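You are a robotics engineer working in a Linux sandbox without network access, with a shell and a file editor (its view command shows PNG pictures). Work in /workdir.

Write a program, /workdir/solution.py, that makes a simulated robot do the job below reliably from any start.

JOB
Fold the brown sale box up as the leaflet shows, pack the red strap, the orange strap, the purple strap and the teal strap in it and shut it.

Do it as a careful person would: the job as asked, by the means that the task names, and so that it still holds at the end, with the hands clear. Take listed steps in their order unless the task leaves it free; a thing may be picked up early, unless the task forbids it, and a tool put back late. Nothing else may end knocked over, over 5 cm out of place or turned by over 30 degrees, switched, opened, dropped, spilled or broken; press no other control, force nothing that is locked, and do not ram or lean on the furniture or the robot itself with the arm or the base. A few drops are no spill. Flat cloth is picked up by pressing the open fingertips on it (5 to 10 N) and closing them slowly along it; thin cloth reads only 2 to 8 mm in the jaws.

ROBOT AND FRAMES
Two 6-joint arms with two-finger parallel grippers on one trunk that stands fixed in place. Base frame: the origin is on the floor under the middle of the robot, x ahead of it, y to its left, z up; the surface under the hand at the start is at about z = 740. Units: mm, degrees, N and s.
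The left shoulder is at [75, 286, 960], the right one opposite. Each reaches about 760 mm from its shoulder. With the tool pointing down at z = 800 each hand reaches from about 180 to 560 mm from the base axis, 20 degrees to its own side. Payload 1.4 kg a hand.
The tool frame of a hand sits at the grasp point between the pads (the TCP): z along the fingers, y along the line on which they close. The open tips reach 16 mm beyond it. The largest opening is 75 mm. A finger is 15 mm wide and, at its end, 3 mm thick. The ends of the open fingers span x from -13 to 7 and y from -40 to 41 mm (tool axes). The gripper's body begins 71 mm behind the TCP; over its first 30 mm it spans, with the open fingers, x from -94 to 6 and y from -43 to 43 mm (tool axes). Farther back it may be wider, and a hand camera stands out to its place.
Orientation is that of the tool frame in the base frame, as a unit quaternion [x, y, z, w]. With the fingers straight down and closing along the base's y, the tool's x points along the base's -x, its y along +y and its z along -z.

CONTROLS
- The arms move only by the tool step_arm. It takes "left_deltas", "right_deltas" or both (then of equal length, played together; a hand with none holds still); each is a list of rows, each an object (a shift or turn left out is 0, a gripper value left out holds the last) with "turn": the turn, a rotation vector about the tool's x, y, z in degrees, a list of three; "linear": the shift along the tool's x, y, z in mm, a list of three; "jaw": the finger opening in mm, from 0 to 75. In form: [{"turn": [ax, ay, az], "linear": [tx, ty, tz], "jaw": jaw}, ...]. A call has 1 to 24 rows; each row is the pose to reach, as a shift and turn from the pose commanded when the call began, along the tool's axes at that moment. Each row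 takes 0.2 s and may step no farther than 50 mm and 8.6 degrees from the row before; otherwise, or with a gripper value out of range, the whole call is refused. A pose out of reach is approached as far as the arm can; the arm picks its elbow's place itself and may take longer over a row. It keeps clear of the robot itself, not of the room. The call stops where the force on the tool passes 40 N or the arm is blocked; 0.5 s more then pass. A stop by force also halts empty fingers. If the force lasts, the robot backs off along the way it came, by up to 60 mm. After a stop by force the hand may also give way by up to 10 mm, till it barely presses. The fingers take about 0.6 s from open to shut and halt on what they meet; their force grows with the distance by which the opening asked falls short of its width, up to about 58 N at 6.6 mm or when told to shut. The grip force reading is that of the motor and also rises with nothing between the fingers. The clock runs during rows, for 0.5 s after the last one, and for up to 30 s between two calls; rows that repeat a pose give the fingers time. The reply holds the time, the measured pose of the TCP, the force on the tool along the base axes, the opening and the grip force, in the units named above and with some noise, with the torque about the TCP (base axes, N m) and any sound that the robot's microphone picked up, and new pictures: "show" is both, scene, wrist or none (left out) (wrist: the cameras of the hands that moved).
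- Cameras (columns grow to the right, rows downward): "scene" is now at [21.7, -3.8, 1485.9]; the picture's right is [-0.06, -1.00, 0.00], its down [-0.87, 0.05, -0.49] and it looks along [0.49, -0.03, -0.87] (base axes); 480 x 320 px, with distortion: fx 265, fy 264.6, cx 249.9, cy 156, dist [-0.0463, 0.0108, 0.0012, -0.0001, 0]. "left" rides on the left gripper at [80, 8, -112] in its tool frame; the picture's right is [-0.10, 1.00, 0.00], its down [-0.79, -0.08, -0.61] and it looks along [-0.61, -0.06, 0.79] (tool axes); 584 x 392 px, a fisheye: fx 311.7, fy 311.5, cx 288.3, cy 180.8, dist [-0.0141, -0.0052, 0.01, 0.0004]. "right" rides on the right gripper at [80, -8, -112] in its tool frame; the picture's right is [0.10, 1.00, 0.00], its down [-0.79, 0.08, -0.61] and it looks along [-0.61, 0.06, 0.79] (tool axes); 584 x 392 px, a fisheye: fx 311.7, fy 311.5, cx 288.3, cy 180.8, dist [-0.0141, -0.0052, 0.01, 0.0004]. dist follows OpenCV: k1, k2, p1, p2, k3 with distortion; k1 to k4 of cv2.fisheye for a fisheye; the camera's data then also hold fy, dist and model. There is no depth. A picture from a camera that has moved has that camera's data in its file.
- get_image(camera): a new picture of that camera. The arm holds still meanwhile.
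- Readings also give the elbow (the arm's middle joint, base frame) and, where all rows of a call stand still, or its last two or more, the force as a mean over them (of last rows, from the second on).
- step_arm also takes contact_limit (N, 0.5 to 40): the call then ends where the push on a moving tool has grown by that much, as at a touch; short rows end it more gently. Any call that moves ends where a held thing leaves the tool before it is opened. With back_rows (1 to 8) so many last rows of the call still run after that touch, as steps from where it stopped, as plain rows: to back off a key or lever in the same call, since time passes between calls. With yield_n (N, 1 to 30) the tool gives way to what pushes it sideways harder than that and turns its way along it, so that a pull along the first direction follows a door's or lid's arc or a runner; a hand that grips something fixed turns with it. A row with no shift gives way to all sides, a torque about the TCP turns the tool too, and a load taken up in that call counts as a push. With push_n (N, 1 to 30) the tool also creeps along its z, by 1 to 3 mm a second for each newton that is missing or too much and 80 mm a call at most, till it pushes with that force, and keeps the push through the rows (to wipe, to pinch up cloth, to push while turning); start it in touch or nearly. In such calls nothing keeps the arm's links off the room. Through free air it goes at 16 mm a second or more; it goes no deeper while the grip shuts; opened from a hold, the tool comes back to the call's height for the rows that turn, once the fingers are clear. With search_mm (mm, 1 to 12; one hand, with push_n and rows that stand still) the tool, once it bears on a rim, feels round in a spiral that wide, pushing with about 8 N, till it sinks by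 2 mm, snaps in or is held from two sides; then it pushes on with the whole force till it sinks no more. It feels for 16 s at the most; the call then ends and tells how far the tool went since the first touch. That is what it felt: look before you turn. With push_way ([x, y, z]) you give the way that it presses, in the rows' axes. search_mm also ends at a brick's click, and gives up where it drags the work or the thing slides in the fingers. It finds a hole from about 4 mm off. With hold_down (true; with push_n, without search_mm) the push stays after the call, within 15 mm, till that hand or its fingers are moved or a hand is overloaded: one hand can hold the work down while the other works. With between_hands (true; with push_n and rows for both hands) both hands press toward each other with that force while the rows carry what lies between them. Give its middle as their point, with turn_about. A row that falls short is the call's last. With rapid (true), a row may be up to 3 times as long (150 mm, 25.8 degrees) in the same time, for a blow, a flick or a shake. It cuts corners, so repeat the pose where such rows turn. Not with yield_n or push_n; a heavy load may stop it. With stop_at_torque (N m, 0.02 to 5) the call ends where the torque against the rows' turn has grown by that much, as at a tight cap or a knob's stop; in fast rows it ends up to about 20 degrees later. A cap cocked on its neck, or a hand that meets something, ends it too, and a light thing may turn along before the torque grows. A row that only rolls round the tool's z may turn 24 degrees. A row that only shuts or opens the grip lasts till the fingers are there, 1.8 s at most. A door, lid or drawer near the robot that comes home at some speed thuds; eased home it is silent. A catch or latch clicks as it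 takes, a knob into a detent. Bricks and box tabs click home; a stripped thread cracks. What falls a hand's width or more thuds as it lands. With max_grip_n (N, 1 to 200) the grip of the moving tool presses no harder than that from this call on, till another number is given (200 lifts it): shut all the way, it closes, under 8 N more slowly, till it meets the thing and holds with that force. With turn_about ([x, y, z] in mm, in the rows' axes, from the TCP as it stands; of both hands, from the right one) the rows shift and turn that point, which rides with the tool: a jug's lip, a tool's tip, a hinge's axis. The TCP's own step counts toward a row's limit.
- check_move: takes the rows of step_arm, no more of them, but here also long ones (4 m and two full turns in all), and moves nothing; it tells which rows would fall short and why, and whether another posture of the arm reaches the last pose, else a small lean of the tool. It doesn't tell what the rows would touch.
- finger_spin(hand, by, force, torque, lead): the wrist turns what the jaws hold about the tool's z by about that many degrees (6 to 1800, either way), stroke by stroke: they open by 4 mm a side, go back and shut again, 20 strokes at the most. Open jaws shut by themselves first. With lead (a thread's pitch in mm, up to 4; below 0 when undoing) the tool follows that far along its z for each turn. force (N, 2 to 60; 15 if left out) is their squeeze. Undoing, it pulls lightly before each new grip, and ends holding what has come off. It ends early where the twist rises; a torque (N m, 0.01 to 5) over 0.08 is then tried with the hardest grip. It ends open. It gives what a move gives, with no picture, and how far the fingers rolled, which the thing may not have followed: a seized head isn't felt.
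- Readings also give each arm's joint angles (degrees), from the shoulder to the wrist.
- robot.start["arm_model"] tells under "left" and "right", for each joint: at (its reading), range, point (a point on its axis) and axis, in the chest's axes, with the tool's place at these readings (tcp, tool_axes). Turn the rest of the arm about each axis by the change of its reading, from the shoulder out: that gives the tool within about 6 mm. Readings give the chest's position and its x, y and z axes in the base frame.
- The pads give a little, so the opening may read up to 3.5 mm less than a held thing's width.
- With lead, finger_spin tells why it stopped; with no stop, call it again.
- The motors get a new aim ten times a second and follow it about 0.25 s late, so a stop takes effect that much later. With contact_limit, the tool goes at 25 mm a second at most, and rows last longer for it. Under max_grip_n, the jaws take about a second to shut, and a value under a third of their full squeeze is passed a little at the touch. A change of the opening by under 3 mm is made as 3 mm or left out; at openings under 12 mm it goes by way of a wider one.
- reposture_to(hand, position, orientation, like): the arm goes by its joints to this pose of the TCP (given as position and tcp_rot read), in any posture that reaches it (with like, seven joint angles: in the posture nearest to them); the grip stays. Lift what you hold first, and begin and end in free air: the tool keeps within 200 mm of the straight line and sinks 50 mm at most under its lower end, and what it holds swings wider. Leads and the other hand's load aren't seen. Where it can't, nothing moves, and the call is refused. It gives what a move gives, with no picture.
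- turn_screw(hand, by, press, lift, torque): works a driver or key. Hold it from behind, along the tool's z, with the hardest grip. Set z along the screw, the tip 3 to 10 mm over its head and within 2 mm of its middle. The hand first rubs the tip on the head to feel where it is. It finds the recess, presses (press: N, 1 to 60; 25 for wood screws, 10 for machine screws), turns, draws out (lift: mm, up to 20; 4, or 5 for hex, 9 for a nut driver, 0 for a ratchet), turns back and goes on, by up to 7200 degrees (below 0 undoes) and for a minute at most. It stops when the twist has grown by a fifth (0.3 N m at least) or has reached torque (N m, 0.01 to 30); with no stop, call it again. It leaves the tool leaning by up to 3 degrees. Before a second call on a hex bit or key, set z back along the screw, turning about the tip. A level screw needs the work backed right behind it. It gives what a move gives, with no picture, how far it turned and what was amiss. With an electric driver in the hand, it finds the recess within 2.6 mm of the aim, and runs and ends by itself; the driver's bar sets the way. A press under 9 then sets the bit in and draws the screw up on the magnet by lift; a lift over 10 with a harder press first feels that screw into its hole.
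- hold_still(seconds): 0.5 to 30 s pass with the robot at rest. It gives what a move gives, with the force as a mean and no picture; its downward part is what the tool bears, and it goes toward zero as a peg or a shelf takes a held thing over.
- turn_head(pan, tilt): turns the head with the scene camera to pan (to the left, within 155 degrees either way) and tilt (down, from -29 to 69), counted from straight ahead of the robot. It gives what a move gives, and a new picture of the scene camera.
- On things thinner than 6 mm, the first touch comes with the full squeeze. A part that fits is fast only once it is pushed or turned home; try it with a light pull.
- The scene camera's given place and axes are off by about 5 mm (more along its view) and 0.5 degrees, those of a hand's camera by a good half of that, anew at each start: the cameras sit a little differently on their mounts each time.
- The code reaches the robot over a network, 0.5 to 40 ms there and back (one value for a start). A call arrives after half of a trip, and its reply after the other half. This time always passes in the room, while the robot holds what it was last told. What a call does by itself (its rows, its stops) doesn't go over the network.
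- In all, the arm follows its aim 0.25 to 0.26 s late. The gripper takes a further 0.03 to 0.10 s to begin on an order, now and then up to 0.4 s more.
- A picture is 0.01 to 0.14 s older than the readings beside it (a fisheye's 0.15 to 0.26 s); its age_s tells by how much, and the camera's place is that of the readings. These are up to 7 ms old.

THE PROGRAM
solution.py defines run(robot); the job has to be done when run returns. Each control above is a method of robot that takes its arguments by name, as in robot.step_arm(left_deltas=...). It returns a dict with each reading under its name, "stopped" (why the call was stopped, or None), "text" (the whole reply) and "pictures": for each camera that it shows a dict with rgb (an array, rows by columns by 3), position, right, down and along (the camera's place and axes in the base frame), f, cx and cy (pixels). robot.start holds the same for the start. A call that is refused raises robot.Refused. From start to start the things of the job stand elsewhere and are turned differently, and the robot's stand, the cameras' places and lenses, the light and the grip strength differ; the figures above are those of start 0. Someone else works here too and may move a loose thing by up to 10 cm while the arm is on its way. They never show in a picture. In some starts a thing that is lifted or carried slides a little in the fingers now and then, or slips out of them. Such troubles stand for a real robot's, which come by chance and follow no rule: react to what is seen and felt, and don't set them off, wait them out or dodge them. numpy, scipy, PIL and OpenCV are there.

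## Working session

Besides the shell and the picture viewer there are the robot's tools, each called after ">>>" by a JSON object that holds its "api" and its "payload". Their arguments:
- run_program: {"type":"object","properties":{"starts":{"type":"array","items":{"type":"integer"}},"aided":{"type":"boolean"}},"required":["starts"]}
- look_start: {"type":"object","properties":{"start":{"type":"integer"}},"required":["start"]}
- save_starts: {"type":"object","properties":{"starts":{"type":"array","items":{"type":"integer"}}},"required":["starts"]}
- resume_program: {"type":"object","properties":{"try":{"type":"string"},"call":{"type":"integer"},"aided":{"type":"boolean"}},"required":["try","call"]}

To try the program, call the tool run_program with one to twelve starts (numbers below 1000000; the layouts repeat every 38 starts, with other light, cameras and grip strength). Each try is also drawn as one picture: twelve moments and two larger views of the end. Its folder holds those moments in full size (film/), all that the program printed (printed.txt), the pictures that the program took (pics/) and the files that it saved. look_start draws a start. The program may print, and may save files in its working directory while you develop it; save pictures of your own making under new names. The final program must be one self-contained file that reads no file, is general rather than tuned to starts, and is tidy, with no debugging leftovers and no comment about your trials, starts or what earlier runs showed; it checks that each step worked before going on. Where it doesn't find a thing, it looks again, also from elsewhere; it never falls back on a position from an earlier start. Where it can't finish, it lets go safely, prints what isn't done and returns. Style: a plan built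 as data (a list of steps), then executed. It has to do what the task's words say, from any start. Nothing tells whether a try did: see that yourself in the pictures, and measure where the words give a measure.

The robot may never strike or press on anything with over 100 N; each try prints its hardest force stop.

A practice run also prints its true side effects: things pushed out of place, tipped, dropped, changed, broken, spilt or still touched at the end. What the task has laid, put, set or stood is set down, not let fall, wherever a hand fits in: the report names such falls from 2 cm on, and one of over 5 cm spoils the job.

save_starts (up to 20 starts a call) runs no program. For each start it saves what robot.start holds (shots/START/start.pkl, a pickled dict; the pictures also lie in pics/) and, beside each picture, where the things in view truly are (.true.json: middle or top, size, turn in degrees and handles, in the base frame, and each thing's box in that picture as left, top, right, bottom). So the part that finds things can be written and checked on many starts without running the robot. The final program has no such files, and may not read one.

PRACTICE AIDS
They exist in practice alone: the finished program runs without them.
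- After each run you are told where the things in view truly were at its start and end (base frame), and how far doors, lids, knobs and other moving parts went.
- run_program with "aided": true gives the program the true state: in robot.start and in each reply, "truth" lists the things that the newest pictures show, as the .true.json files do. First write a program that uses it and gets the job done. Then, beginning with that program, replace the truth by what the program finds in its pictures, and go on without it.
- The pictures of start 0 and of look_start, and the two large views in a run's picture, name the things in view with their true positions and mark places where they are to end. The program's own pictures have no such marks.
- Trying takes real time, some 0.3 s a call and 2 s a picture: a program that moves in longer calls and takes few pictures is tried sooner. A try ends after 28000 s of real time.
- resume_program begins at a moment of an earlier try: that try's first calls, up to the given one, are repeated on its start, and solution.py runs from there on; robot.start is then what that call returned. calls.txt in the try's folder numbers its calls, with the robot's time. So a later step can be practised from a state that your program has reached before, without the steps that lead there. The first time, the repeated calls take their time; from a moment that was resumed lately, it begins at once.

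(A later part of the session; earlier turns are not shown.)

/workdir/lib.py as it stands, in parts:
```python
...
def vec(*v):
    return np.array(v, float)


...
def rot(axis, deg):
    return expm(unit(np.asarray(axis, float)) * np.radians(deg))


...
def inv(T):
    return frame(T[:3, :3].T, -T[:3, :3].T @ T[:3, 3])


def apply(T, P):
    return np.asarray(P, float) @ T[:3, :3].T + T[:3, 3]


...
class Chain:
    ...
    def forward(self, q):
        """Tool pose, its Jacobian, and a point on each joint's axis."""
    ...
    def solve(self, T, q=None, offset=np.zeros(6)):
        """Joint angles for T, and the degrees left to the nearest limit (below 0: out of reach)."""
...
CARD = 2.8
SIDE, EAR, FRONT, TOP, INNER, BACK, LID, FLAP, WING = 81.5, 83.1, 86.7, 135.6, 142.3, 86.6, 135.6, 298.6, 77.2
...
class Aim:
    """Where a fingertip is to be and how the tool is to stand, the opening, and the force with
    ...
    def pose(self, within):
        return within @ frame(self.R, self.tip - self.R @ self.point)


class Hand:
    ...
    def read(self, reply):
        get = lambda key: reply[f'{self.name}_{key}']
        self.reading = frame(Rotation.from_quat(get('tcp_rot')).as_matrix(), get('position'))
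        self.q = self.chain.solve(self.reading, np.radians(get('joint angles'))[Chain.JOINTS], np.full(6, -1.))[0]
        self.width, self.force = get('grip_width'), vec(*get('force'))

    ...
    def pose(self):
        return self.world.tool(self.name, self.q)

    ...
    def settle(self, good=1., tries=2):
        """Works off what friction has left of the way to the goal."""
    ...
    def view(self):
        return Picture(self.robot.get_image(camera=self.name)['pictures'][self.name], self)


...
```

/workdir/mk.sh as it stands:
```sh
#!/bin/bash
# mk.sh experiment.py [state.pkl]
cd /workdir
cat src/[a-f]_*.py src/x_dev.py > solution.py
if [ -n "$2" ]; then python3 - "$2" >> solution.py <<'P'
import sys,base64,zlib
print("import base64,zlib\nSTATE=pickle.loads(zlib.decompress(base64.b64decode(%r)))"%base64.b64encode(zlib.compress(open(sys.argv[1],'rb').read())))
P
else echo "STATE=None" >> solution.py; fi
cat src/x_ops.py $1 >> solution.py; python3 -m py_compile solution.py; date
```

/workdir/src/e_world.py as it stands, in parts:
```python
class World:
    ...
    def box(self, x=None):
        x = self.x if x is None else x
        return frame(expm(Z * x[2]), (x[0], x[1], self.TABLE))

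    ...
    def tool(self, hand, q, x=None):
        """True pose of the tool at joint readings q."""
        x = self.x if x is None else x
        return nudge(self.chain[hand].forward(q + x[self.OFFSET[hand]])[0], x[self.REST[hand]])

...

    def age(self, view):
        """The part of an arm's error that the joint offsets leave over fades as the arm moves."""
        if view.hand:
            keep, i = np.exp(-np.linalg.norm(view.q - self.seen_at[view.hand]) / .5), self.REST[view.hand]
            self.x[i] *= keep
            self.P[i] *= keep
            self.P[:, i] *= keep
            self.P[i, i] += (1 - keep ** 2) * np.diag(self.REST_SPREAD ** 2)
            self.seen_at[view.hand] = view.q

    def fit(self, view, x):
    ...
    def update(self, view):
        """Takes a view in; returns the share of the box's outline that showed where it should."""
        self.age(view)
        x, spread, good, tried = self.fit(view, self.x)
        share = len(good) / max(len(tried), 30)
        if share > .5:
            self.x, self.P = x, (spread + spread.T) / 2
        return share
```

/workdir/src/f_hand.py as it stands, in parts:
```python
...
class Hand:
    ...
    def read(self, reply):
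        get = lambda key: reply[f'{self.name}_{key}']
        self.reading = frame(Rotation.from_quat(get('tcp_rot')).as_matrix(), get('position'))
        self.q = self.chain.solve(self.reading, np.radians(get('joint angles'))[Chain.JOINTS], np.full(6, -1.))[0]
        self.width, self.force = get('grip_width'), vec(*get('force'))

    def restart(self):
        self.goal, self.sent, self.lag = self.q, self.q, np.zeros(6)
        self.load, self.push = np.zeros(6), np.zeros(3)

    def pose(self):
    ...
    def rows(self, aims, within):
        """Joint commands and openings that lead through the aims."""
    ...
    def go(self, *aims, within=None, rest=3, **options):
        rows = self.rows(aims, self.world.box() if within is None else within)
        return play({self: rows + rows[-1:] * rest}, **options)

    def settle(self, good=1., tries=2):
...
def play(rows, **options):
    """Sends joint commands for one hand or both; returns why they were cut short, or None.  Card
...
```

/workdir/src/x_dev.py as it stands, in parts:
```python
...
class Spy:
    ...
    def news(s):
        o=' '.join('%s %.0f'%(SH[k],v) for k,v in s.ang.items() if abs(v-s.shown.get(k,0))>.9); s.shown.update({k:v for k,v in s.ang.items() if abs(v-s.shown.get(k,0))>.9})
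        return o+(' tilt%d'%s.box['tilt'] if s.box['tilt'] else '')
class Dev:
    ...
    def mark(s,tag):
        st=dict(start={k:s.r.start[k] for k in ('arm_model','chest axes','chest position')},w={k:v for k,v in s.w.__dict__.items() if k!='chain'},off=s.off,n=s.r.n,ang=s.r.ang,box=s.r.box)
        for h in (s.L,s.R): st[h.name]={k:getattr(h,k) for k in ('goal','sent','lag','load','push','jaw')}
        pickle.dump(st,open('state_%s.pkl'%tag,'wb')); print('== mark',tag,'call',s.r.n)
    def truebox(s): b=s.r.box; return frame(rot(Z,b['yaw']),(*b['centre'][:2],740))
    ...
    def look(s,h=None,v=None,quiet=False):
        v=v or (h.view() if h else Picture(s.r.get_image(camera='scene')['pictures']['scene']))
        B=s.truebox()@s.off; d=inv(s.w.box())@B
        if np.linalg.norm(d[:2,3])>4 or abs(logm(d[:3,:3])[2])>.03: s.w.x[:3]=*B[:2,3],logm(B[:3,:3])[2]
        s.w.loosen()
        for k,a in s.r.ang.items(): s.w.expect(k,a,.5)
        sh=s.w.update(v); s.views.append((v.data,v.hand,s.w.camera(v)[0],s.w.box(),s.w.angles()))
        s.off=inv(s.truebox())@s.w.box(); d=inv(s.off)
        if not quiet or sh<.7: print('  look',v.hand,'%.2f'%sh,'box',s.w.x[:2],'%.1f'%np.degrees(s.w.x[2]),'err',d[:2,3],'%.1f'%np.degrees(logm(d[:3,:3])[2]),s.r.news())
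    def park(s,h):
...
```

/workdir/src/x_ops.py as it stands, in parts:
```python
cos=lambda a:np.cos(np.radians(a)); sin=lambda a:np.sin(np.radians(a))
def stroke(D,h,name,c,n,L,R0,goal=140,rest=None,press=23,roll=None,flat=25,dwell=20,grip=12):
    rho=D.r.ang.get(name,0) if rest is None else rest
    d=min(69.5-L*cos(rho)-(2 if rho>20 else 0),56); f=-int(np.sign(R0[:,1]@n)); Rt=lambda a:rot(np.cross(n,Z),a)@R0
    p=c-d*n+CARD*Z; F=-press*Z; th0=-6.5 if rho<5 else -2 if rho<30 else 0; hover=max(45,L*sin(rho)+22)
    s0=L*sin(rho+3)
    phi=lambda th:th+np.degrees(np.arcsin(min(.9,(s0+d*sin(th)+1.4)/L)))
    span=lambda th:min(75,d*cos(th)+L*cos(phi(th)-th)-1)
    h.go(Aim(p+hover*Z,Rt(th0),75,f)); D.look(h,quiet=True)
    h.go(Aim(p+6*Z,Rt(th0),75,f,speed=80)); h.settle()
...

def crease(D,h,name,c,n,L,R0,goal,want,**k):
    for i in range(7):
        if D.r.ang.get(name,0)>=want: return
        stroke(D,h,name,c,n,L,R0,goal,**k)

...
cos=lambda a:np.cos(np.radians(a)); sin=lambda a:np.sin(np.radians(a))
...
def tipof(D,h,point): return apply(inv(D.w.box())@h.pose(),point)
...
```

View /workdir/v/a.png

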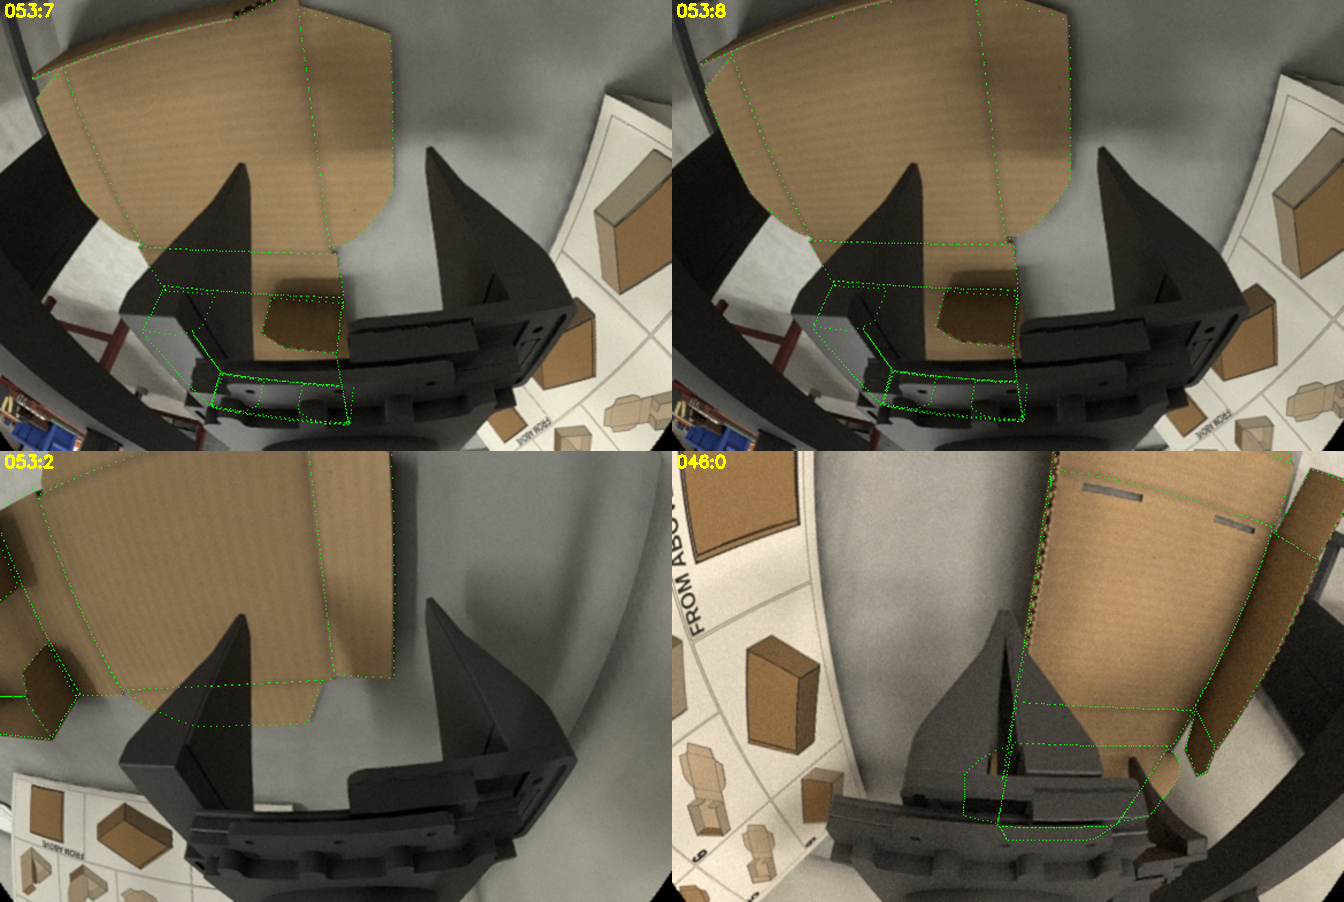

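```bash
cd /workdir && python3 - <<'E'
s=open('src/e_world.py').read()
s=s.replace('''    def age(self, view):
        """The part of an arm's error that the joint offsets leave over fades as the arm moves."""
        if view.hand:
            keep, i = np.exp(-np.linalg.norm(view.q - self.seen_at[view.hand]) / .5), self.REST[view.hand]
            self.x[i] *= keep
            self.P[i] *= keep
            self.P[:, i] *= keep
            self.P[i, i] += (1 - keep ** 2) * np.diag(self.REST_SPREAD ** 2)
            self.seen_at[view.hand] = view.q
''','''    def age(self, hand, q):
        """The part of an arm's error that the joint offsets leave over fades as the arm moves."""
        keep, i = np.exp(-np.linalg.norm(q - self.seen_at[hand]) / .5), self.REST[hand]
        self.x[i] *= keep
        self.P[i] *= keep
        self.P[:, i] *= keep
        self.P[i, i] += (1 - keep ** 2) * np.diag(self.REST_SPREAD ** 2)
        self.seen_at[hand] = q

    def touch(self, hand, q, point, height, spread=.4):
        """Takes in that this point of the tool is at this height over the table."""
        self.age(hand, q)
        T, H = self.tool(hand, q), np.zeros(len(self.x))
        H[self.REST[hand]] = np.r_[Z, np.cross(T[:3, :3] @ point, Z)]
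        H[self.OFFSET[hand]] = H[self.REST[hand]] @ self.chain[hand].forward(q + self.x[self.OFFSET[hand]])[1]
        gain = self.P @ H / (H @ self.P @ H + spread ** 2)
        self.x += gain * (self.TABLE + height - apply(T, point)[2])
        self.P -= np.outer(gain, H @ self.P)
''').replace("        self.age(view)\n","        if view.hand:\n            self.age(view.hand, view.q)\n")
open('src/e_world.py','w').write(s)
E
cat > e.py <<'E'
def probe(D,h,c,n,L,R0,tag):
    d=69.5-L; f=-int(np.sign(R0[:,1]@n)); Rt=lambda a:rot(np.cross(n,Z),a)@R0; p=c-d*n+CARD*Z
    h.go(Aim(p+45*Z,Rt(-6.5),75,f)); D.look(h,quiet=True)
    h.go(Aim(p+9*Z,Rt(-6.5),75,f,speed=80)); h.settle(); out=tag
    for th,F in ((-6.5,6),(-6.5,12),(-6.5,23),(-9,23),(-4.5,23),(-3,23),(-1,23),(2,23),(-3,23),(-6.5,23)):
        h.go(Aim(p,Rt(th),75,f,-F*Z,speed=30),rest=2)
        T=inv(D.w.box())@h.pose(); zi,zo=[apply(T,(1.2,k*37.5,16))[2] for k in (f,-f)]
        tau=h.STIFF*(h.sent-h.q); J=h.chain.forward(h.q)[1]; W=np.linalg.solve(J.T,tau); ax=D.w.box()[:3,:3]@np.cross(n,Z)
        out+='\n   th%.1f F%d: zi %.1f zo %.1f  Fz %.1f Mread %.0f | spring Fz %.1f M %.0f'%(th,F,zi,zo,h.force[2],1000*np.dot(D.r.last[h.name+'_torque'],ax),-W[2],-W[3:]@ax)
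    print(out); h.go(Aim(p+60*Z,Rt(0),75,f),rest=0)
def go(D,L,R):
    probe(D,L,vec(WING,225,0),X,40.8,tool(-90),'wing+')
    probe(D,L,vec(-WING,225,0),-X,40.8,tool(-90),'wing-')
E
./mk.sh e.py runs/053_start1/state_flap.pkl
```

```text
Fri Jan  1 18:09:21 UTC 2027
```

>>> {"api": "resume_program", "payload": {"try": "053_start1", "call": 392, "aided": true}}

```text
start 1: the program ran to its end; ended at 772 s after 32 calls; force stops 0; side effects: none; picture: runs/054_start1/film.png
truly, at the start (base frame, mm): brown sale box middle [390.0, -96.0, 741.0], turned 1.0 degrees; red strap middle [642.0, 340.0, 750.0], turned 92.0 degrees; brown sale box inside top [390.0, -94.0, 743.0], turned 1.0 degrees; orange strap middle [520.0, 357.0, 750.0], turned -107.0 degrees; purple strap middle [430.0, -369.0, 750.0], turned 40.0 degrees; teal strap middle [517.0, -411.0, 750.0], turned 61.0 degrees; brown sale box left lid wing middle [289.0, 122.0, 741.0], turned to 0.0 degrees (shut 90.0, open 0.0); brown sale box lid middle [385.0, 121.0, 741.0], turned to 0.0 degrees (shut 90.0, open 0.0); brown sale box left back ear middle [282.0, 12.0, 741.0], turned to 0.0 degrees (shut 90.0, open 0.0); brown sale box back wall middle [387.0, 15.0, 741.0], turned to -0.0 degrees (shut 90.0, open 0.0); brown sale box left front ear middle [287.0, -211.0, 741.0], turned to -0.0 degrees (shut 90.0, open 0.0); brown sale box front wall middle [393.0, -207.0, 741.0], turned to -0.0 degrees (shut 90.0, open 0.0); brown sale box wall top middle [394.0, -235.0, 741.0], turned to -0.0 degrees (shut 90.0, open 0.0); brown sale box inner wall middle [395.0, -263.0, 741.0], turned to 0.0 degrees (shut 90.0, open 0.0); brown sale box lid flap middle [382.0, 222.0, 741.0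], turned to 0.0 degrees (shut 90.0, open 0.0); brown sale box left side middle [284.0, -99.0, 741.0], turned to -0.0 degrees (shut 90.0, open 0.0)
truly, at the end (base frame, mm): brown sale box middle [372.0, -94.0, 742.0], turned 1.0 degrees; red strap middle [642.0, 340.0, 750.0], turned 92.0 degrees; brown sale box inside top [372.0, -92.0, 743.0], turned 1.0 degrees; orange strap middle [520.0, 357.0, 750.0], turned -107.0 degrees; purple strap middle [430.0, -369.0, 750.0], turned 40.0 degrees; teal strap middle [517.0, -411.0, 750.0], turned 61.0 degrees; brown sale box left lid wing middle [272.0, 125.0, 742.0], turned to 0.1 degrees (shut 90.0, open 0.0); brown sale box lid middle [368.0, 124.0, 741.0], turned to 0.0 degrees (shut 90.0, open 0.0); brown sale box lid flap middle [366.0, 203.0, 762.0], turned to 94.3 degrees (shut 90.0, open 0.0); brown sale box left back ear middle [316.0, -10.0, 766.0], turned to 87.3 degrees (shut 90.0, open 0.0); brown sale box back wall middle [370.0, 18.0, 742.0], turned to -0.0 degrees (shut 90.0, open 0.0); brown sale box right lid wing middle [464.0, 129.0, 742.0], turned to 0.1 degrees (shut 90.0, open 0.0); brown sale box left side middle [290.0, -95.0, 766.0], turned to 89.9 degrees (shut 90.0, open 0.0); brown sale box wall top middle [374.0, -177.0, 791.0], turned to 87.8 degrees (shut 90.0, open 0.0); brown sale box right side middle [453.0, -92.0, 766.0], turned to 90.0 degrees (shut 90.0, open 0.0); brown sale box front wall middle [374.0, -180.0, 766.0], turned to 89.4 degrees (shut 90.0, open 0.0)
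truly, parts that move: brown sale box left lid wing turns from 90 (shut) to 0 (open) degrees: 0 at the start, 0 to 0.1 on the way, 0.1 at the end; brown sale box lid turns from 90 (shut) to 0 (open) degrees: 0 at the start, 0 to 0.1 on the way, 0 at the end; brown sale box left back ear turns from 90 (shut) to 0 (open) degrees: 0 at the start, 0 to 87.8 on the way, 87.3 at the end; brown sale box back wall turns from 90 (shut) to 0 (open) degrees: -0 at the start, -0.1 to -0 on the way, -0 at the end; brown sale box left front ear turns from 90 (shut) to 0 (open) degrees: -0 at the start, -0 to 89.6 on the way, 89.6 at the end; brown sale box front wall turns from 90 (shut) to 0 (open) degrees: -0 at the start, -0 to 89.5 on the way, 89.4 at the end; brown sale box wall top turns from 90 (shut) to 0 (open) degrees: -0 at the start, -0 to 87.9 on the way, 87.8 at the end; brown sale box inner wall turns from 90 (shut) to 0 (open) degrees: 0 at the start, 0 to 99.4 on the way, 91.3 at the end
  look left 0.59 box [379.2 -92.1] 0.1 err [-6.2 -1.9] 0.9 BE- 87 FE- 90 F 89 T 88 I 91 FL 94 S- 90 FE+ 90 S+ 90 BE+ 87
wing+
   th-6.5 F6: zi 8.1 zo -0.2  Fz 11.6 Mread 400 | spring Fz 10.7 M -2441
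   th-6.5 F12: zi 7.4 zo -0.6  Fz 15.9 Mread 580 | spring Fz 16.4 M -2393
   th-6.5 F23: zi 5.7 zo -1.8  Fz 26.1 Mread 830 | spring Fz 26.7 M -1976
   th-9.0 F23: zi 8.3 zo -1.7  Fz 25.1 Mread 1000 | spring Fz 25.8 M 478
   th-4.5 F23: zi 2.8 zo -1.4  Fz 22.6 Mread 800 | spring Fz 21.4 M -3337
   th-3.0 F23: zi 1.4 zo -1.1  Fz 21.1 Mread -830 | spring Fz 20.8 M -3881
   th-1.0 F23: zi 1.6 zo 0.9  Fz 21.6 Mread -820 | spring Fz 20.8 M -4431
   th2.0 F23: zi 1.8 zo 4.1  Fz 20.9 Mread -890 | spring Fz 20.8 M -5757
   th-3.0 F23: zi 1.3 zo -1.8  Fz 23.3 Mread 900 | spring Fz 23.4 M -477
   th-6.5 F23: zi 5.2 zo -1.7  Fz 24.6 Mread 980 | spring Fz 24.6 M -1642
wing-
   th-6.5 F6: zi 2.3 zo -4.7  Fz 11.9 Mread -479 | spring Fz 11.7 M 288
   th-6.5 F12: zi 1.9 zo -4.8  Fz 17.4 Mread -728 | spring Fz 17.3 M 299
   th-6.5 F23: zi 0.4 zo -5.6  Fz 28.1 Mread -1150 | spring Fz 27.3 M -156
   th-9.0 F23: zi 1.1 zo -8.1  Fz 22.2 Mread -930 | spring Fz 21.3 M 918
   th-4.5 F23: zi 1.6 zo -2.8  Fz 25.6 Mread -1189 | spring Fz 24.7 M -1298
   th-3.0 F23: zi 1.7 zo -0.6  Fz 24.6 Mread -1139 | spring Fz 24.6 M -1066
   th-1.0 F23: zi 1.6 zo 1.8  Fz 24.7 Mread -1128 | spring Fz 24.8 M -1443
   th2.0 F23: zi 1.7 zo 5.9  Fz 23.3 Mread -1158 | spring Fz 24.2 M -1047
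   th-3.0 F23: zi 1.8 zo 0.0  Fz 22.7 Mread -890 | spring Fz 21.0 M 1192
   th-6.5 F23: zi 1.6 zo -4.4  Fz 23.1 Mread -920 | spring Fz 21.2 M 1318
```

```bash
cd /workdir && python3 - <<'E'
s=open('src/f_hand.py').read()
s=s.replace("self.width, self.force = get('grip_width'), vec(*get('force'))","self.width, self.force, self.torque = get('grip_width'), vec(*get('force')), 1000 * vec(*get('torque'))")
open('src/f_hand.py','w').write(s)
s=open('src/x_ops.py').read()
a=s.index('def stroke('); b=s.index('def crease(')
s=s[:a]+'''def stroke(D,h,name,c,n,L,R0,goal=140,rest=None,press=21,roll=30,flat=25,dwell=20,grip=12):
    rho=D.r.ang.get(name,0) if rest is None else rest
    d=min(69.5-L*cos(rho)-(2 if rho>20 else 0),54); f=-int(np.sign(R0[:,1]@n)); axis=np.cross(n,Z); Rt=lambda a:rot(axis,a)@R0
    p=c-d*n+CARD*Z; F=-press*Z; hover=max(45,L*sin(rho)+22); th0=-4.4 if rho<8 else -1 if rho<20 else 0
    def rep(a): return ' |%d w%.0f x%.0f %s'%(a,h.width,(c-apply(inv(D.truebox()@D.off)@h.pose(),(0,f*h.width/2,16)))@n,D.r.news())
    def width(th,phi):
        if phi<90+th: return d*cos(th)+L*cos(phi-th)+1.4*sin(phi-th)-1.4*sin(th)
        return (d*sin(phi)+1.4+1.4*cos(phi))/sin(phi-th)
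    early=6*(rho>=55)
    h.go(Aim(p+early*n+hover*Z,Rt(th0),75,f)); D.look(h,quiet=True)
    if early: h.go(Aim(p+early*n+(L*sin(rho)-15)*Z,Rt(th0),75,f,speed=80),rest=0)
    h.go(Aim(p+7*Z,Rt(th0),75,f,speed=80)); h.settle()
    h.go(Aim(p,Rt(th0),75,f,speed=30),*[Aim(p,Rt(th0),75,f,F*k) for k in (.3,.55,.75,.9,1)],rest=1); out='%s d%d'%(name,d)
    if rho<8:
        for _ in range(8):
            share=.5+h.torque@D.w.box()[:3,:3]@axis/(75*max(h.force[2],10)); out+=' %.1f'%share
            if share<.4: break
            th0+=.6; h.go(Aim(p,Rt(th0),75,f,F),rest=1)
    out+=' F%.0f z%.1f'%(h.force[2],tipof(D,h,Aim(p,R0,75,f).point)[2])
    D.w.touch(h.name,h.q,Aim(p,R0,75,f).point,CARD-.06*h.force[2])
    if rho<55:
        s0=L*sin(rho)+2*(rho<8); phi=lambda th:min(th+np.degrees(np.arcsin(min(1,(s0+d*sin(th))/L))),rho+2.2*(th-th0))
        less=0
        if rho<8:
            w=width(th0,rho); h.go(Aim(p,Rt(th0),w-5,f,F,span=w-1),max_grip_n=grip,rest=3); less=np.clip(w-1-h.width,-3,3); out+=rep(th0)
        path=[(th,width(th,phi(th))-1-less) for th in (th0+2,3,6,10,15,20,25,roll)]
        h.go(*[Aim(p,Rt(th),np.clip(w-3,0,75),f,F,span=w,speed=30 if th<11 else 50) for th,w in path],rest=1,max_grip_n=grip); out+=rep(roll); a=roll
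        if rho>=8 and goal>90:
            end=min(90+roll+np.degrees(np.arcsin((d*cos(roll)-7)/L)),goal)
            h.go(*[Aim(p,Rt(roll),w,f,F) for w in np.linspace(h.width,width(roll,end),8)[1:]],rest=4,max_grip_n=18); out+=rep(end)
        h.go(*[Aim(p,Rt(roll),x,f,F) for x in np.linspace(min(75,h.width+4),75,4)],Aim(p,Rt(0),75,f,F*.5),Aim(p+max(hover,L+18)*Z,Rt(0),75,f,speed=120),rest=1)
    else:
        r=min(d-14,.68*L); F=F*.8
        def on(g):
            u,z=d+r*cos(g)+1.4*sin(g),r*sin(g)-1.4*cos(g)-1.4
            return np.degrees(np.arctan2(z,u)),min(75,np.hypot(u,z))
        path=[*zip(np.linspace(0,on(100)[0],6)[1:],np.linspace(75,on(100)[1],6)[1:]),*[on(g) for g in (112,124,134)]]
        h.go(*[Aim(p,Rt(a),w,f,F,speed=70) for a,w in path],rest=2,max_grip_n=18); a,w=path[-1]; out+=rep(134)
        tip=lambda g:c+n*(r*cos(g)+1.4*sin(g))+Z*(1.4+r*sin(g)-1.4*cos(g))
        h.go(*[Aim(tip(134+(goal-134)*k),Rt(a+(3-a)*min(1,1.5*k)),w,-f,-Z*np.interp(k,(0,.3,1),(12,10,flat))) for k in np.linspace(0,1,8)[1:]],rest=dwell,max_grip_n=60); out+=rep(goal)+' F%.0f'%h.force[2]
        h.go(Aim(tip(142),Rt(3),w,-f,speed=60),*[Aim(tip(g),Rt(3),w+(75-w)*k,-f,speed=100) for g,k in ((120,.5),(95,1),(65,1))],Aim(tip(65)+(L+20-tip(65)[2])*Z,Rt(3),75,-f,speed=120),rest=1)
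    print(out,'| rest',D.r.news())

'''+s[b:]
open('src/x_ops.py','w').write(s)
E
cat > e.py <<'E'
def go(D,L,R):
    for s,m in ((1,'+'),(-1,'-')): crease(D,L,'wing'+m,vec(s*WING,225,0),s*X,40.8,tool(-90),168,88,flat=18,dwell=8)
    D.mark('wings')
E
./mk.sh e.py runs/053_start1/state_flap.pkl
```

```text
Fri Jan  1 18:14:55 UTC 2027
```

>>> {"api": "resume_program", "payload": {"try": "053_start1", "call": 392, "aided": true}}

```text
start 1: the program ran to its end; ended at 941 s after 129 calls; force stops 0; side effects: none; picture: runs/055_start1/film.png
truly, at the start (base frame, mm): brown sale box middle [390.0, -96.0, 741.0], turned 1.0 degrees; red strap middle [642.0, 340.0, 750.0], turned 92.0 degrees; brown sale box inside top [390.0, -94.0, 743.0], turned 1.0 degrees; orange strap middle [520.0, 357.0, 750.0], turned -107.0 degrees; purple strap middle [430.0, -369.0, 750.0], turned 40.0 degrees; teal strap middle [517.0, -411.0, 750.0], turned 61.0 degrees; brown sale box left lid wing middle [289.0, 122.0, 741.0], turned to 0.0 degrees (shut 90.0, open 0.0); brown sale box lid middle [385.0, 121.0, 741.0], turned to 0.0 degrees (shut 90.0, open 0.0); brown sale box left back ear middle [282.0, 12.0, 741.0], turned to 0.0 degrees (shut 90.0, open 0.0); brown sale box back wall middle [387.0, 15.0, 741.0], turned to -0.0 degrees (shut 90.0, open 0.0); brown sale box left front ear middle [287.0, -211.0, 741.0], turned to -0.0 degrees (shut 90.0, open 0.0); brown sale box front wall middle [393.0, -207.0, 741.0], turned to -0.0 degrees (shut 90.0, open 0.0); brown sale box wall top middle [394.0, -235.0, 741.0], turned to -0.0 degrees (shut 90.0, open 0.0); brown sale box inner wall middle [395.0, -263.0, 741.0], turned to 0.0 degrees (shut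 90.0, open 0.0); brown sale box lid flap middle [382.0, 222.0, 741.0], turned to 0.0 degrees (shut 90.0, open 0.0); brown sale box left side middle [284.0, -99.0, 741.0], turned to -0.0 degrees (shut 90.0, open 0.0)
truly, at the end (base frame, mm): brown sale box middle [384.0, -99.0, 742.0], turned -3.0 degrees; red strap middle [642.0, 340.0, 750.0], turned 92.0 degrees; brown sale box inside top [384.0, -98.0, 743.0], turned -3.0 degrees; orange strap middle [520.0, 357.0, 750.0], turned -107.0 degrees; purple strap middle [430.0, -369.0, 750.0], turned 40.0 degrees; teal strap middle [517.0, -411.0, 750.0], turned 61.0 degrees; brown sale box left lid wing middle [320.0, 125.0, 760.0], turned to 92.2 degrees (shut 90.0, open 0.0); brown sale box lid middle [396.0, 118.0, 741.0], turned to 0.0 degrees (shut 90.0, open 0.0); brown sale box lid flap middle [400.0, 197.0, 762.0], turned to 94.2 degrees (shut 90.0, open 0.0); brown sale box back wall middle [390.0, 12.0, 741.0], turned to -0.0 degrees (shut 90.0, open 0.0); brown sale box left back ear middle [335.0, -12.0, 766.0], turned to 87.3 degrees (shut 90.0, open 0.0); brown sale box right lid wing middle [490.0, 116.0, 750.0], turned to 25.3 degrees (shut 90.0, open 0.0); brown sale box left side middle [303.0, -95.0, 766.0], turned to 89.9 degrees (shut 90.0, open 0.0); brown sale box wall top middle [380.0, -183.0, 791.0], turned to 87.8 degrees (shut 90.0, open 0.0); brown sale box right side middle [466.0, -104.0, 766.0], turned to 90.0 degrees (shut 90.0, open 0.0); brown sale box front wall middle [380.0, -186.0, 766.0], turned to 89.4 degrees (shut 90.0, open 0.0)
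truly, parts that move: brown sale box left lid wing turns from 90 (shut) to 0 (open) degrees: 0 at the start, 0 to 164.6 on the way, 92.2 at the end; brown sale box lid turns from 90 (shut) to 0 (open) degrees: 0 at the start, 0 to 0.1 on the way, 0 at the end; brown sale box left back ear turns from 90 (shut) to 0 (open) degrees: 0 at the start, 0 to 87.3 on the way, 87.3 at the end; brown sale box back wall turns from 90 (shut) to 0 (open) degrees: -0 at the start, -0.1 to -0 on the way, -0 at the end; brown sale box left front ear turns from 90 (shut) to 0 (open) degrees: -0 at the start, -0 to -0 on the way, -0 at the end; brown sale box front wall turns from 90 (shut) to 0 (open) degrees: -0 at the start, -0 to 89.4 on the way, 89.4 at the end; brown sale box wall top turns from 90 (shut) to 0 (open) degrees: -0 at the start, -0 to 87.9 on the way, 87.8 at the end; brown sale box inner wall turns from 90 (shut) to 0 (open) degrees: 0 at the start, 0 to 91.3 on the way, 91.3 at the end
  look left 0.56 box [380.2 -92. ] 0.3 err [-7.2 -2. ] 0.7 BE- 87 FE- 90 F 89 T 88 I 91 FL 94 S- 90 FE+ 90 S+ 90 BE+ 87
wing+ d28 1.0 0.9 1.0 0.8 -0.1 F19 z1.8 |-2 w71 x29 W+ 1 |30 w62 x31 W+ 0 | rest 
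  look left 0.52 box [379.1 -91.9] -0.6 err [-6.1 -2.2] 1.6 
wing+ d28 0.9 0.9 -0.0 F19 z2.0 |-3 w65 x24  |30 w54 x32  | rest 
  look left 0.52 box [380.7 -92. ] -0.6 err [-5.7 -2. ] 0.6 
wing+ d28 1.0 1.0 1.0 0.0 F20 z1.9 |-2 w68 x26  |30 w57 x30  | rest 
  look left 0.51 box [381.6 -92.3] -0.7 err [-5.6 -2.8] 0.7 
wing+ d28 1.0 1.0 1.0 0.7 -0.0 F19 z2.1 |-2 w70 x28  |30 w58 x29  | rest 
  look left 0.56 box [383.2 -92.5] -0.6 err [-6.2 -2.6] 0.6 
wing+ d28 1.0 0.9 -0.0 F19 z1.9 |-3 w66 x23  |30 w55 x26 W+ 5 | rest 
  look left 0.62 box [384.1 -92.2] -0.5 err [-7.1 -2.9] 0.5 
wing+ d28 1.0 0.9 -0.0 F19 z2.4 |-3 w66 x24  |30 w54 x25  | rest 
  look left 0.58 box [384.8 -93.1] -0.5 err [-6.8 -2. ] 0.5 
wing+ d28 1.0 1.0 0.9 0.0 F20 z1.4 |-2 w67 x25 W+ 7 |30 w55 x27 W+ 57 | rest W+ 25
wing- d28 -0.0 F24 z0.8 |-4 w68 x27  |30 w59 x28 W- 2 | rest 
wing- d28 -0.0 F24 z1.4 |-4 w70 x30  |30 w61 x31 W- 58 | rest W- 25
wing- d30 F24 z1.6 |30 w49 x28 W- 84 |148 w32 x-0 W- 70 | rest W- 41
wing- d36 F25 z1.4 |30 w36 x36 W- 113 |157 w17 x35 W- 153 | rest W- 79
wing- d54 F24 z1.1 |134 w41 x54 W- 133 |168 w41 x57 W- 165 F22 | rest W- 92
== mark wings call 521
```

```bash
cd /workdir && python3 - <<'E'
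s=open('src/f_hand.py').read()
s=s.replace("""        rows = self.rows(aims, self.world.box() if within is None else within)
        return play({self: rows + rows[-1:] * rest}, **options)
""","""        jaw, rows = self.jaw, self.rows(aims, self.world.box() if within is None else within)
        rows += rows[-1:] * max(rest, rows[-1][1] != ([(0, jaw)] + rows)[-2][1])
        jaws = [jaw] + [row[1] for row in rows]
        return play({self: [(q, jaw) for (q, _), jaw in zip(rows, jaws)]}, **options)
""").replace("""        self.load, self.push = np.zeros(6), np.zeros(3)
""","""        self.load, self.push = np.zeros(6), np.zeros(3)
""")
open('src/f_hand.py','w').write(s)
s=open('src/x_ops.py').read()
a=s.index("    early=6*(rho>=55)"); b=s.index("        h.go(*[Aim(p,Rt(roll),x,f,F) for x in np.linspace(min(75,h.width+4),75,4)]")
s=s[:a]+'''    early=6*(rho>=55)
    h.go(Aim(p+early*n+hover*Z,Rt(th0),75,f)); D.look(h,quiet=True); out=name
    if rho<8:
        e=c+n*L*cos(rho); d=74.5-L
        h.go(Aim(e+5*n+5*Z,Rt(th0),75,-f,speed=80)); h.settle()
        h.go(Aim(e+5*n,Rt(th0),75,-f,-3*Z,speed=30),Aim(e-2*n,Rt(th0),75,-f,-3*Z-3*n,speed=20),rest=2)
        t=tipof(D,h,Aim(e,R0,75,-f).point); out+=' e%.1f z%.1f F%.0f'%((t-e)@n,t[2],h.force[2]); p=t*(1,1,0)-74.9*n+CARD*Z
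        h.go(*[Aim(p,Rt(th0),75,f,F*k) for k in (.3,.55,.75,.9,1)],rest=1)
        for _ in range(8):
            share=.5+h.torque@D.w.box()[:3,:3]@axis/(75*max(h.force[2],10)); out+=' %.1f'%share
            if share<.4: break
            th0+=.6; h.go(Aim(p,Rt(th0),75,f,F),rest=1)
    else:
        if early: h.go(Aim(p+early*n+(L*sin(rho)-15)*Z,Rt(th0),75,f,speed=80),rest=0)
        h.go(Aim(p+7*Z,Rt(th0),75,f,speed=80)); h.settle()
        h.go(Aim(p,Rt(th0),75,f,speed=30),*[Aim(p,Rt(th0),75,f,F*k) for k in (.3,.55,.75,.9,1)],rest=1)
    out+=' d%d F%.0f z%.1f'%(d,h.force[2],tipof(D,h,Aim(p,R0,75,f).point)[2])
    D.w.touch(h.name,h.q,Aim(p,R0,75,f).point,CARD-.06*h.force[2])
    if rho<55:
        s0=L*sin(rho)+2*(rho<8); phi=lambda th:min(th+np.degrees(np.arcsin(min(1,(s0+d*sin(th))/L))),rho+2.2*(th-th0))
        bite=8 if rho<8 else 3
        if rho<8: h.go(Aim(p,Rt(th0),74-bite,f,F,span=71),max_grip_n=grip,rest=4); out+=rep(th0)
        path=[(th,width(th,phi(th))-2) for th in (th0+2,3,6,10,15,20,25,roll)]
        h.go(*[Aim(p,Rt(th),np.clip(w-bite,0,75),f,F,span=w,speed=30 if th<11 else 50) for th,w in path],rest=1,max_grip_n=grip); out+=rep(roll); a=roll
        if rho>=8 and goal>90:
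            end=min(90+roll+np.degrees(np.arcsin((d*cos(roll)-7)/L)),goal)
            h.go(*[Aim(p,Rt(roll),w,f,F) for w in np.linspace(h.width,width(roll,end),int((h.width-width(roll,end))/3.1)+1)[1:]],rest=4,max_grip_n=30); out+=rep(end)
'''+s[b:]
open('src/x_ops.py','w').write(s)
E
./mk.sh e.py runs/053_start1/state_flap.pkl
```

```text
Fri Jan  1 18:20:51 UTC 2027
```

>>> {"api": "resume_program", "payload": {"try": "053_start1", "call": 392, "aided": true}}

```text
start 1: the program ran to its end; ended at 974 s after 125 calls; force stops 0; side effects: sale box lid is still touched; sale box left dust is still touched; picture: runs/056_start1/film.png
truly, at the start (base frame, mm): brown sale box middle [390.0, -96.0, 741.0], turned 1.0 degrees; red strap middle [642.0, 340.0, 750.0], turned 92.0 degrees; brown sale box inside top [390.0, -94.0, 743.0], turned 1.0 degrees; orange strap middle [520.0, 357.0, 750.0], turned -107.0 degrees; purple strap middle [430.0, -369.0, 750.0], turned 40.0 degrees; teal strap middle [517.0, -411.0, 750.0], turned 61.0 degrees; brown sale box left lid wing middle [289.0, 122.0, 741.0], turned to 0.0 degrees (shut 90.0, open 0.0); brown sale box lid middle [385.0, 121.0, 741.0], turned to 0.0 degrees (shut 90.0, open 0.0); brown sale box left back ear middle [282.0, 12.0, 741.0], turned to 0.0 degrees (shut 90.0, open 0.0); brown sale box back wall middle [387.0, 15.0, 741.0], turned to -0.0 degrees (shut 90.0, open 0.0); brown sale box left front ear middle [287.0, -211.0, 741.0], turned to -0.0 degrees (shut 90.0, open 0.0); brown sale box front wall middle [393.0, -207.0, 741.0], turned to -0.0 degrees (shut 90.0, open 0.0); brown sale box wall top middle [394.0, -235.0, 741.0], turned to -0.0 degrees (shut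 90.0, open 0.0); brown sale box inner wall middle [395.0, -263.0, 741.0], turned to 0.0 degrees (shut 90.0, open 0.0); brown sale box lid flap middle [382.0, 222.0, 741.0], turned to 0.0 degrees (shut 90.0, open 0.0); brown sale box left side middle [284.0, -99.0, 741.0], turned to -0.0 degrees (shut 90.0, open 0.0)
truly, at the end (base frame, mm): brown sale box middle [408.0, -120.0, 742.0], turned -8.0 degrees; brown sale box inside top [408.0, -118.0, 743.0], turned -8.0 degrees; orange strap middle [520.0, 357.0, 750.0], turned -107.0 degrees; purple strap middle [430.0, -369.0, 750.0], turned 40.0 degrees; teal strap middle [517.0, -411.0, 750.0], turned 61.0 degrees; brown sale box left lid wing middle [370.0, 109.0, 760.0], turned to 107.9 degrees (shut 90.0, open 0.0); brown sale box lid middle [440.0, 95.0, 741.0], turned to 0.0 degrees (shut 90.0, open 0.0); brown sale box lid flap middle [452.0, 174.0, 761.0], turned to 94.1 degrees (shut 90.0, open 0.0); brown sale box back wall middle [424.0, -10.0, 741.0], turned to -0.0 degrees (shut 90.0, open 0.0); brown sale box left back ear middle [367.0, -28.0, 766.0], turned to 87.2 degrees (shut 90.0, open 0.0); brown sale box right lid wing middle [535.0, 84.0, 742.0], turned to 0.7 degrees (shut 90.0, open 0.0); brown sale box right back ear middle [474.0, -44.0, 766.0], turned to 86.4 degrees (shut 90.0, open 0.0); brown sale box left side middle [327.0, -108.0, 766.0], turned to 89.9 degrees (shut 90.0, open 0.0); brown sale box right side middle [488.0, -132.0, 766.0], turned to 90.0 degrees (shut 90.0, open 0.0); brown sale box wall top middle [395.0, -202.0, 791.0], turned to 87.8 degrees (shut 90.0, open 0.0); brown sale box front wall middle [395.0, -206.0, 766.0], turned to 89.4 degrees (shut 90.0, open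 0.0)
truly, parts that move: brown sale box left lid wing turns from 90 (shut) to 0 (open) degrees: 0 at the start, 0 to 107.9 on the way, 107.9 at the end; brown sale box lid turns from 90 (shut) to 0 (open) degrees: 0 at the start, 0 to 0.1 on the way, 0 at the end; brown sale box left back ear turns from 90 (shut) to 0 (open) degrees: 0 at the start, 0 to 87.3 on the way, 87.2 at the end; brown sale box back wall turns from 90 (shut) to 0 (open) degrees: -0 at the start, -0.1 to -0 on the way, -0 at the end; brown sale box left front ear turns from 90 (shut) to 0 (open) degrees: -0 at the start, -0 to -0 on the way, -0 at the end; brown sale box front wall turns from 90 (shut) to 0 (open) degrees: -0 at the start, -0 to 89.4 on the way, 89.4 at the end; brown sale box wall top turns from 90 (shut) to 0 (open) degrees: -0 at the start, -0 to 87.9 on the way, 87.8 at the end; brown sale box inner wall turns from 90 (shut) to 0 (open) degrees: 0 at the start, 0 to 91.3 on the way, 91.3 at the end
  look left 0.56 box [380.  -92.1] 0.3 err [-7.  -1.9] 0.7 BE- 87 FE- 90 F 89 T 88 I 91 FL 94 S- 90 FE+ 90 S+ 90 BE+ 87
wing+ e-5.7 z1.0 F3 1.0 1.0 0.6 -0.0 d33 F19 z1.8 |-2 w74 x30  |30 w55 x36  | rest 
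  look left 0.53 box [379.2 -92.4] 0.6 err [-7.2 -2.6] 0.4 
wing+ e-5.6 z0.7 F2 1.0 1.0 0.6 -0.0 d33 F20 z1.8 |-2 w73 x31  |30 w56 x33  | rest 
  look left 0.57 box [379.1 -93.3] 1.1 err [-7.1 -2.5] 0.9 
wing+ e-3.5 z0.8 F2 0.9 0.9 0.2 d33 F20 z2.0 |-3 w74 x34  |30 w57 x37  | rest 
  look left 0.66 box [379.9 -94. ] 1.3 err [-7.  -1.9] 0.7 
wing+ e-0.9 z1.0 F2 0.9 0.9 0.6 -0.0 d33 F20 z2.0 |-2 w72 x31  |30 w57 x33  | rest 
  look left 0.52 box [380.4 -94.3] 1.0 err [-6.4 -2.5] 1.0 
wing+ e-1.9 z0.7 F3 1.0 1.0 0.5 -0.0 d33 F18 z1.8 |-2 w73 x32 W+ 1 |30 w55 x32  | rest 
  look left 0.57 box [381.2 -94.8] 1.0 err [-7.2 -2.1] 1.0 
wing+ e-2.0 z1.1 F2 0.9 1.0 0.2 d33 F19 z1.4 |-3 w73 x33  |30 w56 x35  | rest 
  look left 0.56 box [382.1 -94.8] 1.0 err [-7.1 -2.1] 1.0 
wing+ e-4.1 z0.8 F3 1.0 0.9 0.9 -0.1 d33 F18 z1.7 |-2 w74 x34  |30 w56 x36  | rest 
wing- e-25.5 z-3.0 F1 -0.1 d33 F25 z1.1 |-4 w74 x31  |30 w55 x32  | rest 
wing- e-17.5 z-4.3 F2 -0.1 d33 F24 z0.9 |-4 w74 x35  |30 w57 x25 W- 58 | rest W- 26
wing- d30 F25 z1.0 |30 w46 x20 W- 74 |148 w20 x0 W- 76 | rest W- 39
TROUBLE the left hand does not reach that far
```

```bash
cd /workdir && cat > e.py <<'E'
def trial(D,h,name,c,n,L,R0,th0,grip,speed,press=21,step=3.1,slow=.8):
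    f=-int(np.sign(R0[:,1]@n)); axis=np.cross(n,Z); Rt=lambda a:rot(axis,a)@R0; d=71-L; p=c-d*n+CARD*Z; F=-press*Z
    h.go(Aim(p+45*Z,Rt(th0),75,f)); D.look(h,quiet=True); h.go(Aim(p+8*Z,Rt(th0),75,f,speed=80)); h.settle()
    h.go(Aim(p,Rt(th0),75,f,speed=30),*[Aim(p,Rt(th0),75,f,F*k) for k in (.3,.55,.75,.9,1)],rest=0)
    def rep():
        T=inv(D.w.box())@h.pose(); i,o=[apply(T,(1.2,k*h.width/2,16)) for k in (f,-f)]; W=D.r.ang[name]
        return ' | w%.0f x%.0f zi%.1f zo%.1f F%.0f g%.0f W%.1f gap%.1f'%(h.width,(c-i)@n,i[2],o[2],h.force[2],D.r.last[h.name+'_grasp_force'],W,o[2]-L*sin(W))
    out='th%.1f g%d v%d'%(th0,grip,speed)
    if step:
        ths=np.arange(th0,-1,slow); ws=75-step*np.arange(1,len(ths)+1)
        h.go(*[Aim(p,Rt(t),w,f,F,span=max(w,68)) for t,w in zip(ths,ws)],Aim(p,Rt(4),55,f,F,span=67,speed=speed),rest=1,max_grip_n=grip)
    else:
        h.go(Aim(p,Rt(th0),0,f,F,span=68),max_grip_n=grip,rest=2); out+=rep()
        h.go(Aim(p,Rt(4),0,f,F,span=h.width,speed=speed),rest=1)
    out+=rep(); play({h:[(h.sent,h.jaw)]*5}); out+=rep(); print(out)
    h.go(Aim(p,Rt(0),75,f,F*.5),Aim(p+20*Z,Rt(0),75,f),rest=1)
def go(D,L,R):
    a=(D,L,'wing+',vec(WING,225,0),X,40.8,tool(-90))
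    trial(*a,-6.5,12,22,step=0); trial(*a,-3.5,12,22,step=0)
    trial(*a,-4.5,12,22); trial(*a,-4.5,12,50); trial(*a,-4.5,7,22); trial(*a,-4.5,18,22); trial(*a,-4.5,12,10); trial(*a,-4.5,12,22,press=28)
E
./mk.sh e.py runs/053_start1/state_flap.pkl; sed -i 's/if not quiet or sh<.7/if not quiet or sh<.45/' src/x_dev.py; ./mk.sh e.py runs/053_start1/state_flap.pkl
```

```text
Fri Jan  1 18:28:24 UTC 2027
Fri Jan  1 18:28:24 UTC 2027
```

>>> {"api": "resume_program", "payload": {"try": "053_start1", "call": 392, "aided": true}}

```text
start 1: the program ran to its end; ended at 847 s after 74 calls; force stops 0; side effects: none; picture: runs/057_start1/film.png
truly, at the start (base frame, mm): brown sale box middle [390.0, -96.0, 741.0], turned 1.0 degrees; red strap middle [642.0, 340.0, 750.0], turned 92.0 degrees; brown sale box inside top [390.0, -94.0, 743.0], turned 1.0 degrees; orange strap middle [520.0, 357.0, 750.0], turned -107.0 degrees; purple strap middle [430.0, -369.0, 750.0], turned 40.0 degrees; teal strap middle [517.0, -411.0, 750.0], turned 61.0 degrees; brown sale box left lid wing middle [289.0, 122.0, 741.0], turned to 0.0 degrees (shut 90.0, open 0.0); brown sale box lid middle [385.0, 121.0, 741.0], turned to 0.0 degrees (shut 90.0, open 0.0); brown sale box left back ear middle [282.0, 12.0, 741.0], turned to 0.0 degrees (shut 90.0, open 0.0); brown sale box back wall middle [387.0, 15.0, 741.0], turned to -0.0 degrees (shut 90.0, open 0.0); brown sale box left front ear middle [287.0, -211.0, 741.0], turned to -0.0 degrees (shut 90.0, open 0.0); brown sale box front wall middle [393.0, -207.0, 741.0], turned to -0.0 degrees (shut 90.0, open 0.0); brown sale box wall top middle [394.0, -235.0, 741.0], turned to -0.0 degrees (shut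 90.0, open 0.0); brown sale box inner wall middle [395.0, -263.0, 741.0], turned to 0.0 degrees (shut 90.0, open 0.0); brown sale box lid flap middle [382.0, 222.0, 741.0], turned to 0.0 degrees (shut 90.0, open 0.0); brown sale box left side middle [284.0, -99.0, 741.0], turned to -0.0 degrees (shut 90.0, open 0.0)
truly, at the end (base frame, mm): brown sale box middle [378.0, -94.0, 742.0], turned 0.0 degrees; brown sale box inside top [378.0, -92.0, 743.0], turned 0.0 degrees; orange strap middle [520.0, 357.0, 750.0], turned -107.0 degrees; purple strap middle [430.0, -369.0, 750.0], turned 40.0 degrees; teal strap middle [517.0, -411.0, 750.0], turned 61.0 degrees; brown sale box right lid wing middle [473.0, 127.0, 742.0], turned to 0.2 degrees (shut 90.0, open 0.0); brown sale box lid middle [377.0, 123.0, 741.0], turned to 0.0 degrees (shut 90.0, open 0.0); brown sale box lid flap middle [376.0, 203.0, 762.0], turned to 94.3 degrees (shut 90.0, open 0.0); brown sale box right back ear middle [432.0, -9.0, 766.0], turned to 86.6 degrees (shut 90.0, open 0.0); brown sale box back wall middle [377.0, 17.0, 742.0], turned to -0.0 degrees (shut 90.0, open 0.0); brown sale box left lid wing middle [281.0, 126.0, 742.0], turned to 0.1 degrees (shut 90.0, open 0.0); brown sale box left back ear middle [324.0, -10.0, 766.0], turned to 87.3 degrees (shut 90.0, open 0.0); brown sale box right side middle [460.0, -93.0, 766.0], turned to 90.0 degrees (shut 90.0, open 0.0); brown sale box wall top middle [379.0, -177.0, 791.0], turned to 87.8 degrees (shut 90.0, open 0.0); brown sale box left side middle [297.0, -94.0, 766.0], turned to 89.9 degrees (shut 90.0, open 0.0); brown sale box front wall middle [379.0, -181.0, 766.0], turned to 89.4 degrees (shut 90.0, open 0.0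)
truly, parts that move: brown sale box left lid wing turns from 90 (shut) to 0 (open) degrees: 0 at the start, 0 to 0.1 on the way, 0.1 at the end; brown sale box lid turns from 90 (shut) to 0 (open) degrees: 0 at the start, 0 to 0.1 on the way, 0 at the end; brown sale box left back ear turns from 90 (shut) to 0 (open) degrees: 0 at the start, 0 to 87.3 on the way, 87.3 at the end; brown sale box back wall turns from 90 (shut) to 0 (open) degrees: -0 at the start, -0.1 to -0 on the way, -0 at the end; brown sale box left front ear turns from 90 (shut) to 0 (open) degrees: -0 at the start, -0 to -0 on the way, -0 at the end; brown sale box front wall turns from 90 (shut) to 0 (open) degrees: -0 at the start, -0 to 89.4 on the way, 89.4 at the end; brown sale box wall top turns from 90 (shut) to 0 (open) degrees: -0 at the start, -0 to 87.9 on the way, 87.8 at the end; brown sale box inner wall turns from 90 (shut) to 0 (open) degrees: 0 at the start, 0 to 91.3 on the way, 91.3 at the end
th-6.5 g12 v22 | w54 x9 zi1.7 zo-1.0 F20 g13 W0.1 gap-1.1 | w53 x10 zi2.2 zo9.5 F18 g9 W14.8 gap-1.0 | w53 x10 zi2.2 zo9.5 F18 g9 W14.8 gap-0.9
th-3.5 g12 v22 | w66 x23 zi2.4 zo-0.3 F19 g14 W0.1 gap-0.3 | w65 x24 zi2.3 zo7.7 F20 g11 W11.8 gap-0.7 | w65 x24 zi2.3 zo7.7 F19 g11 W11.8 gap-0.7
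th-4.5 g12 v22 | w66 x26 zi2.6 zo7.5 F20 g10 W10.7 gap-0.1 | w66 x26 zi2.5 zo7.4 F20 g9 W10.7 gap-0.2
th-4.5 g12 v50 | w66 x26 zi2.2 zo6.8 F21 g8 W9.6 gap-0.0 | w66 x26 zi2.2 zo7.0 F19 g8 W9.7 gap0.1
th-4.5 g7 v22 | w63 x23 zi1.9 zo6.7 F18 g7 W9.4 gap-0.0 | w63 x23 zi1.8 zo6.6 F20 g7 W9.4 gap-0.1
th-4.5 g18 v22 | w66 x25 zi1.8 zo6.7 F20 g13 W10.2 gap-0.5 | w66 x25 zi1.8 zo6.7 F19 g13 W10.2 gap-0.5
th-4.5 g12 v10 | w54 x22 zi1.8 zo5.5 F19 g0 W1.1 gap4.7 | w54 x23 zi1.8 zo5.8 F20 g0 W1.1 gap5.0
th-4.5 g12 v22 | w68 x27 zi1.3 zo5.9 F25 g9 W9.8 gap-1.1 | w68 x27 zi1.3 zo5.9 F25 g10 W9.8 gap-1.0
```

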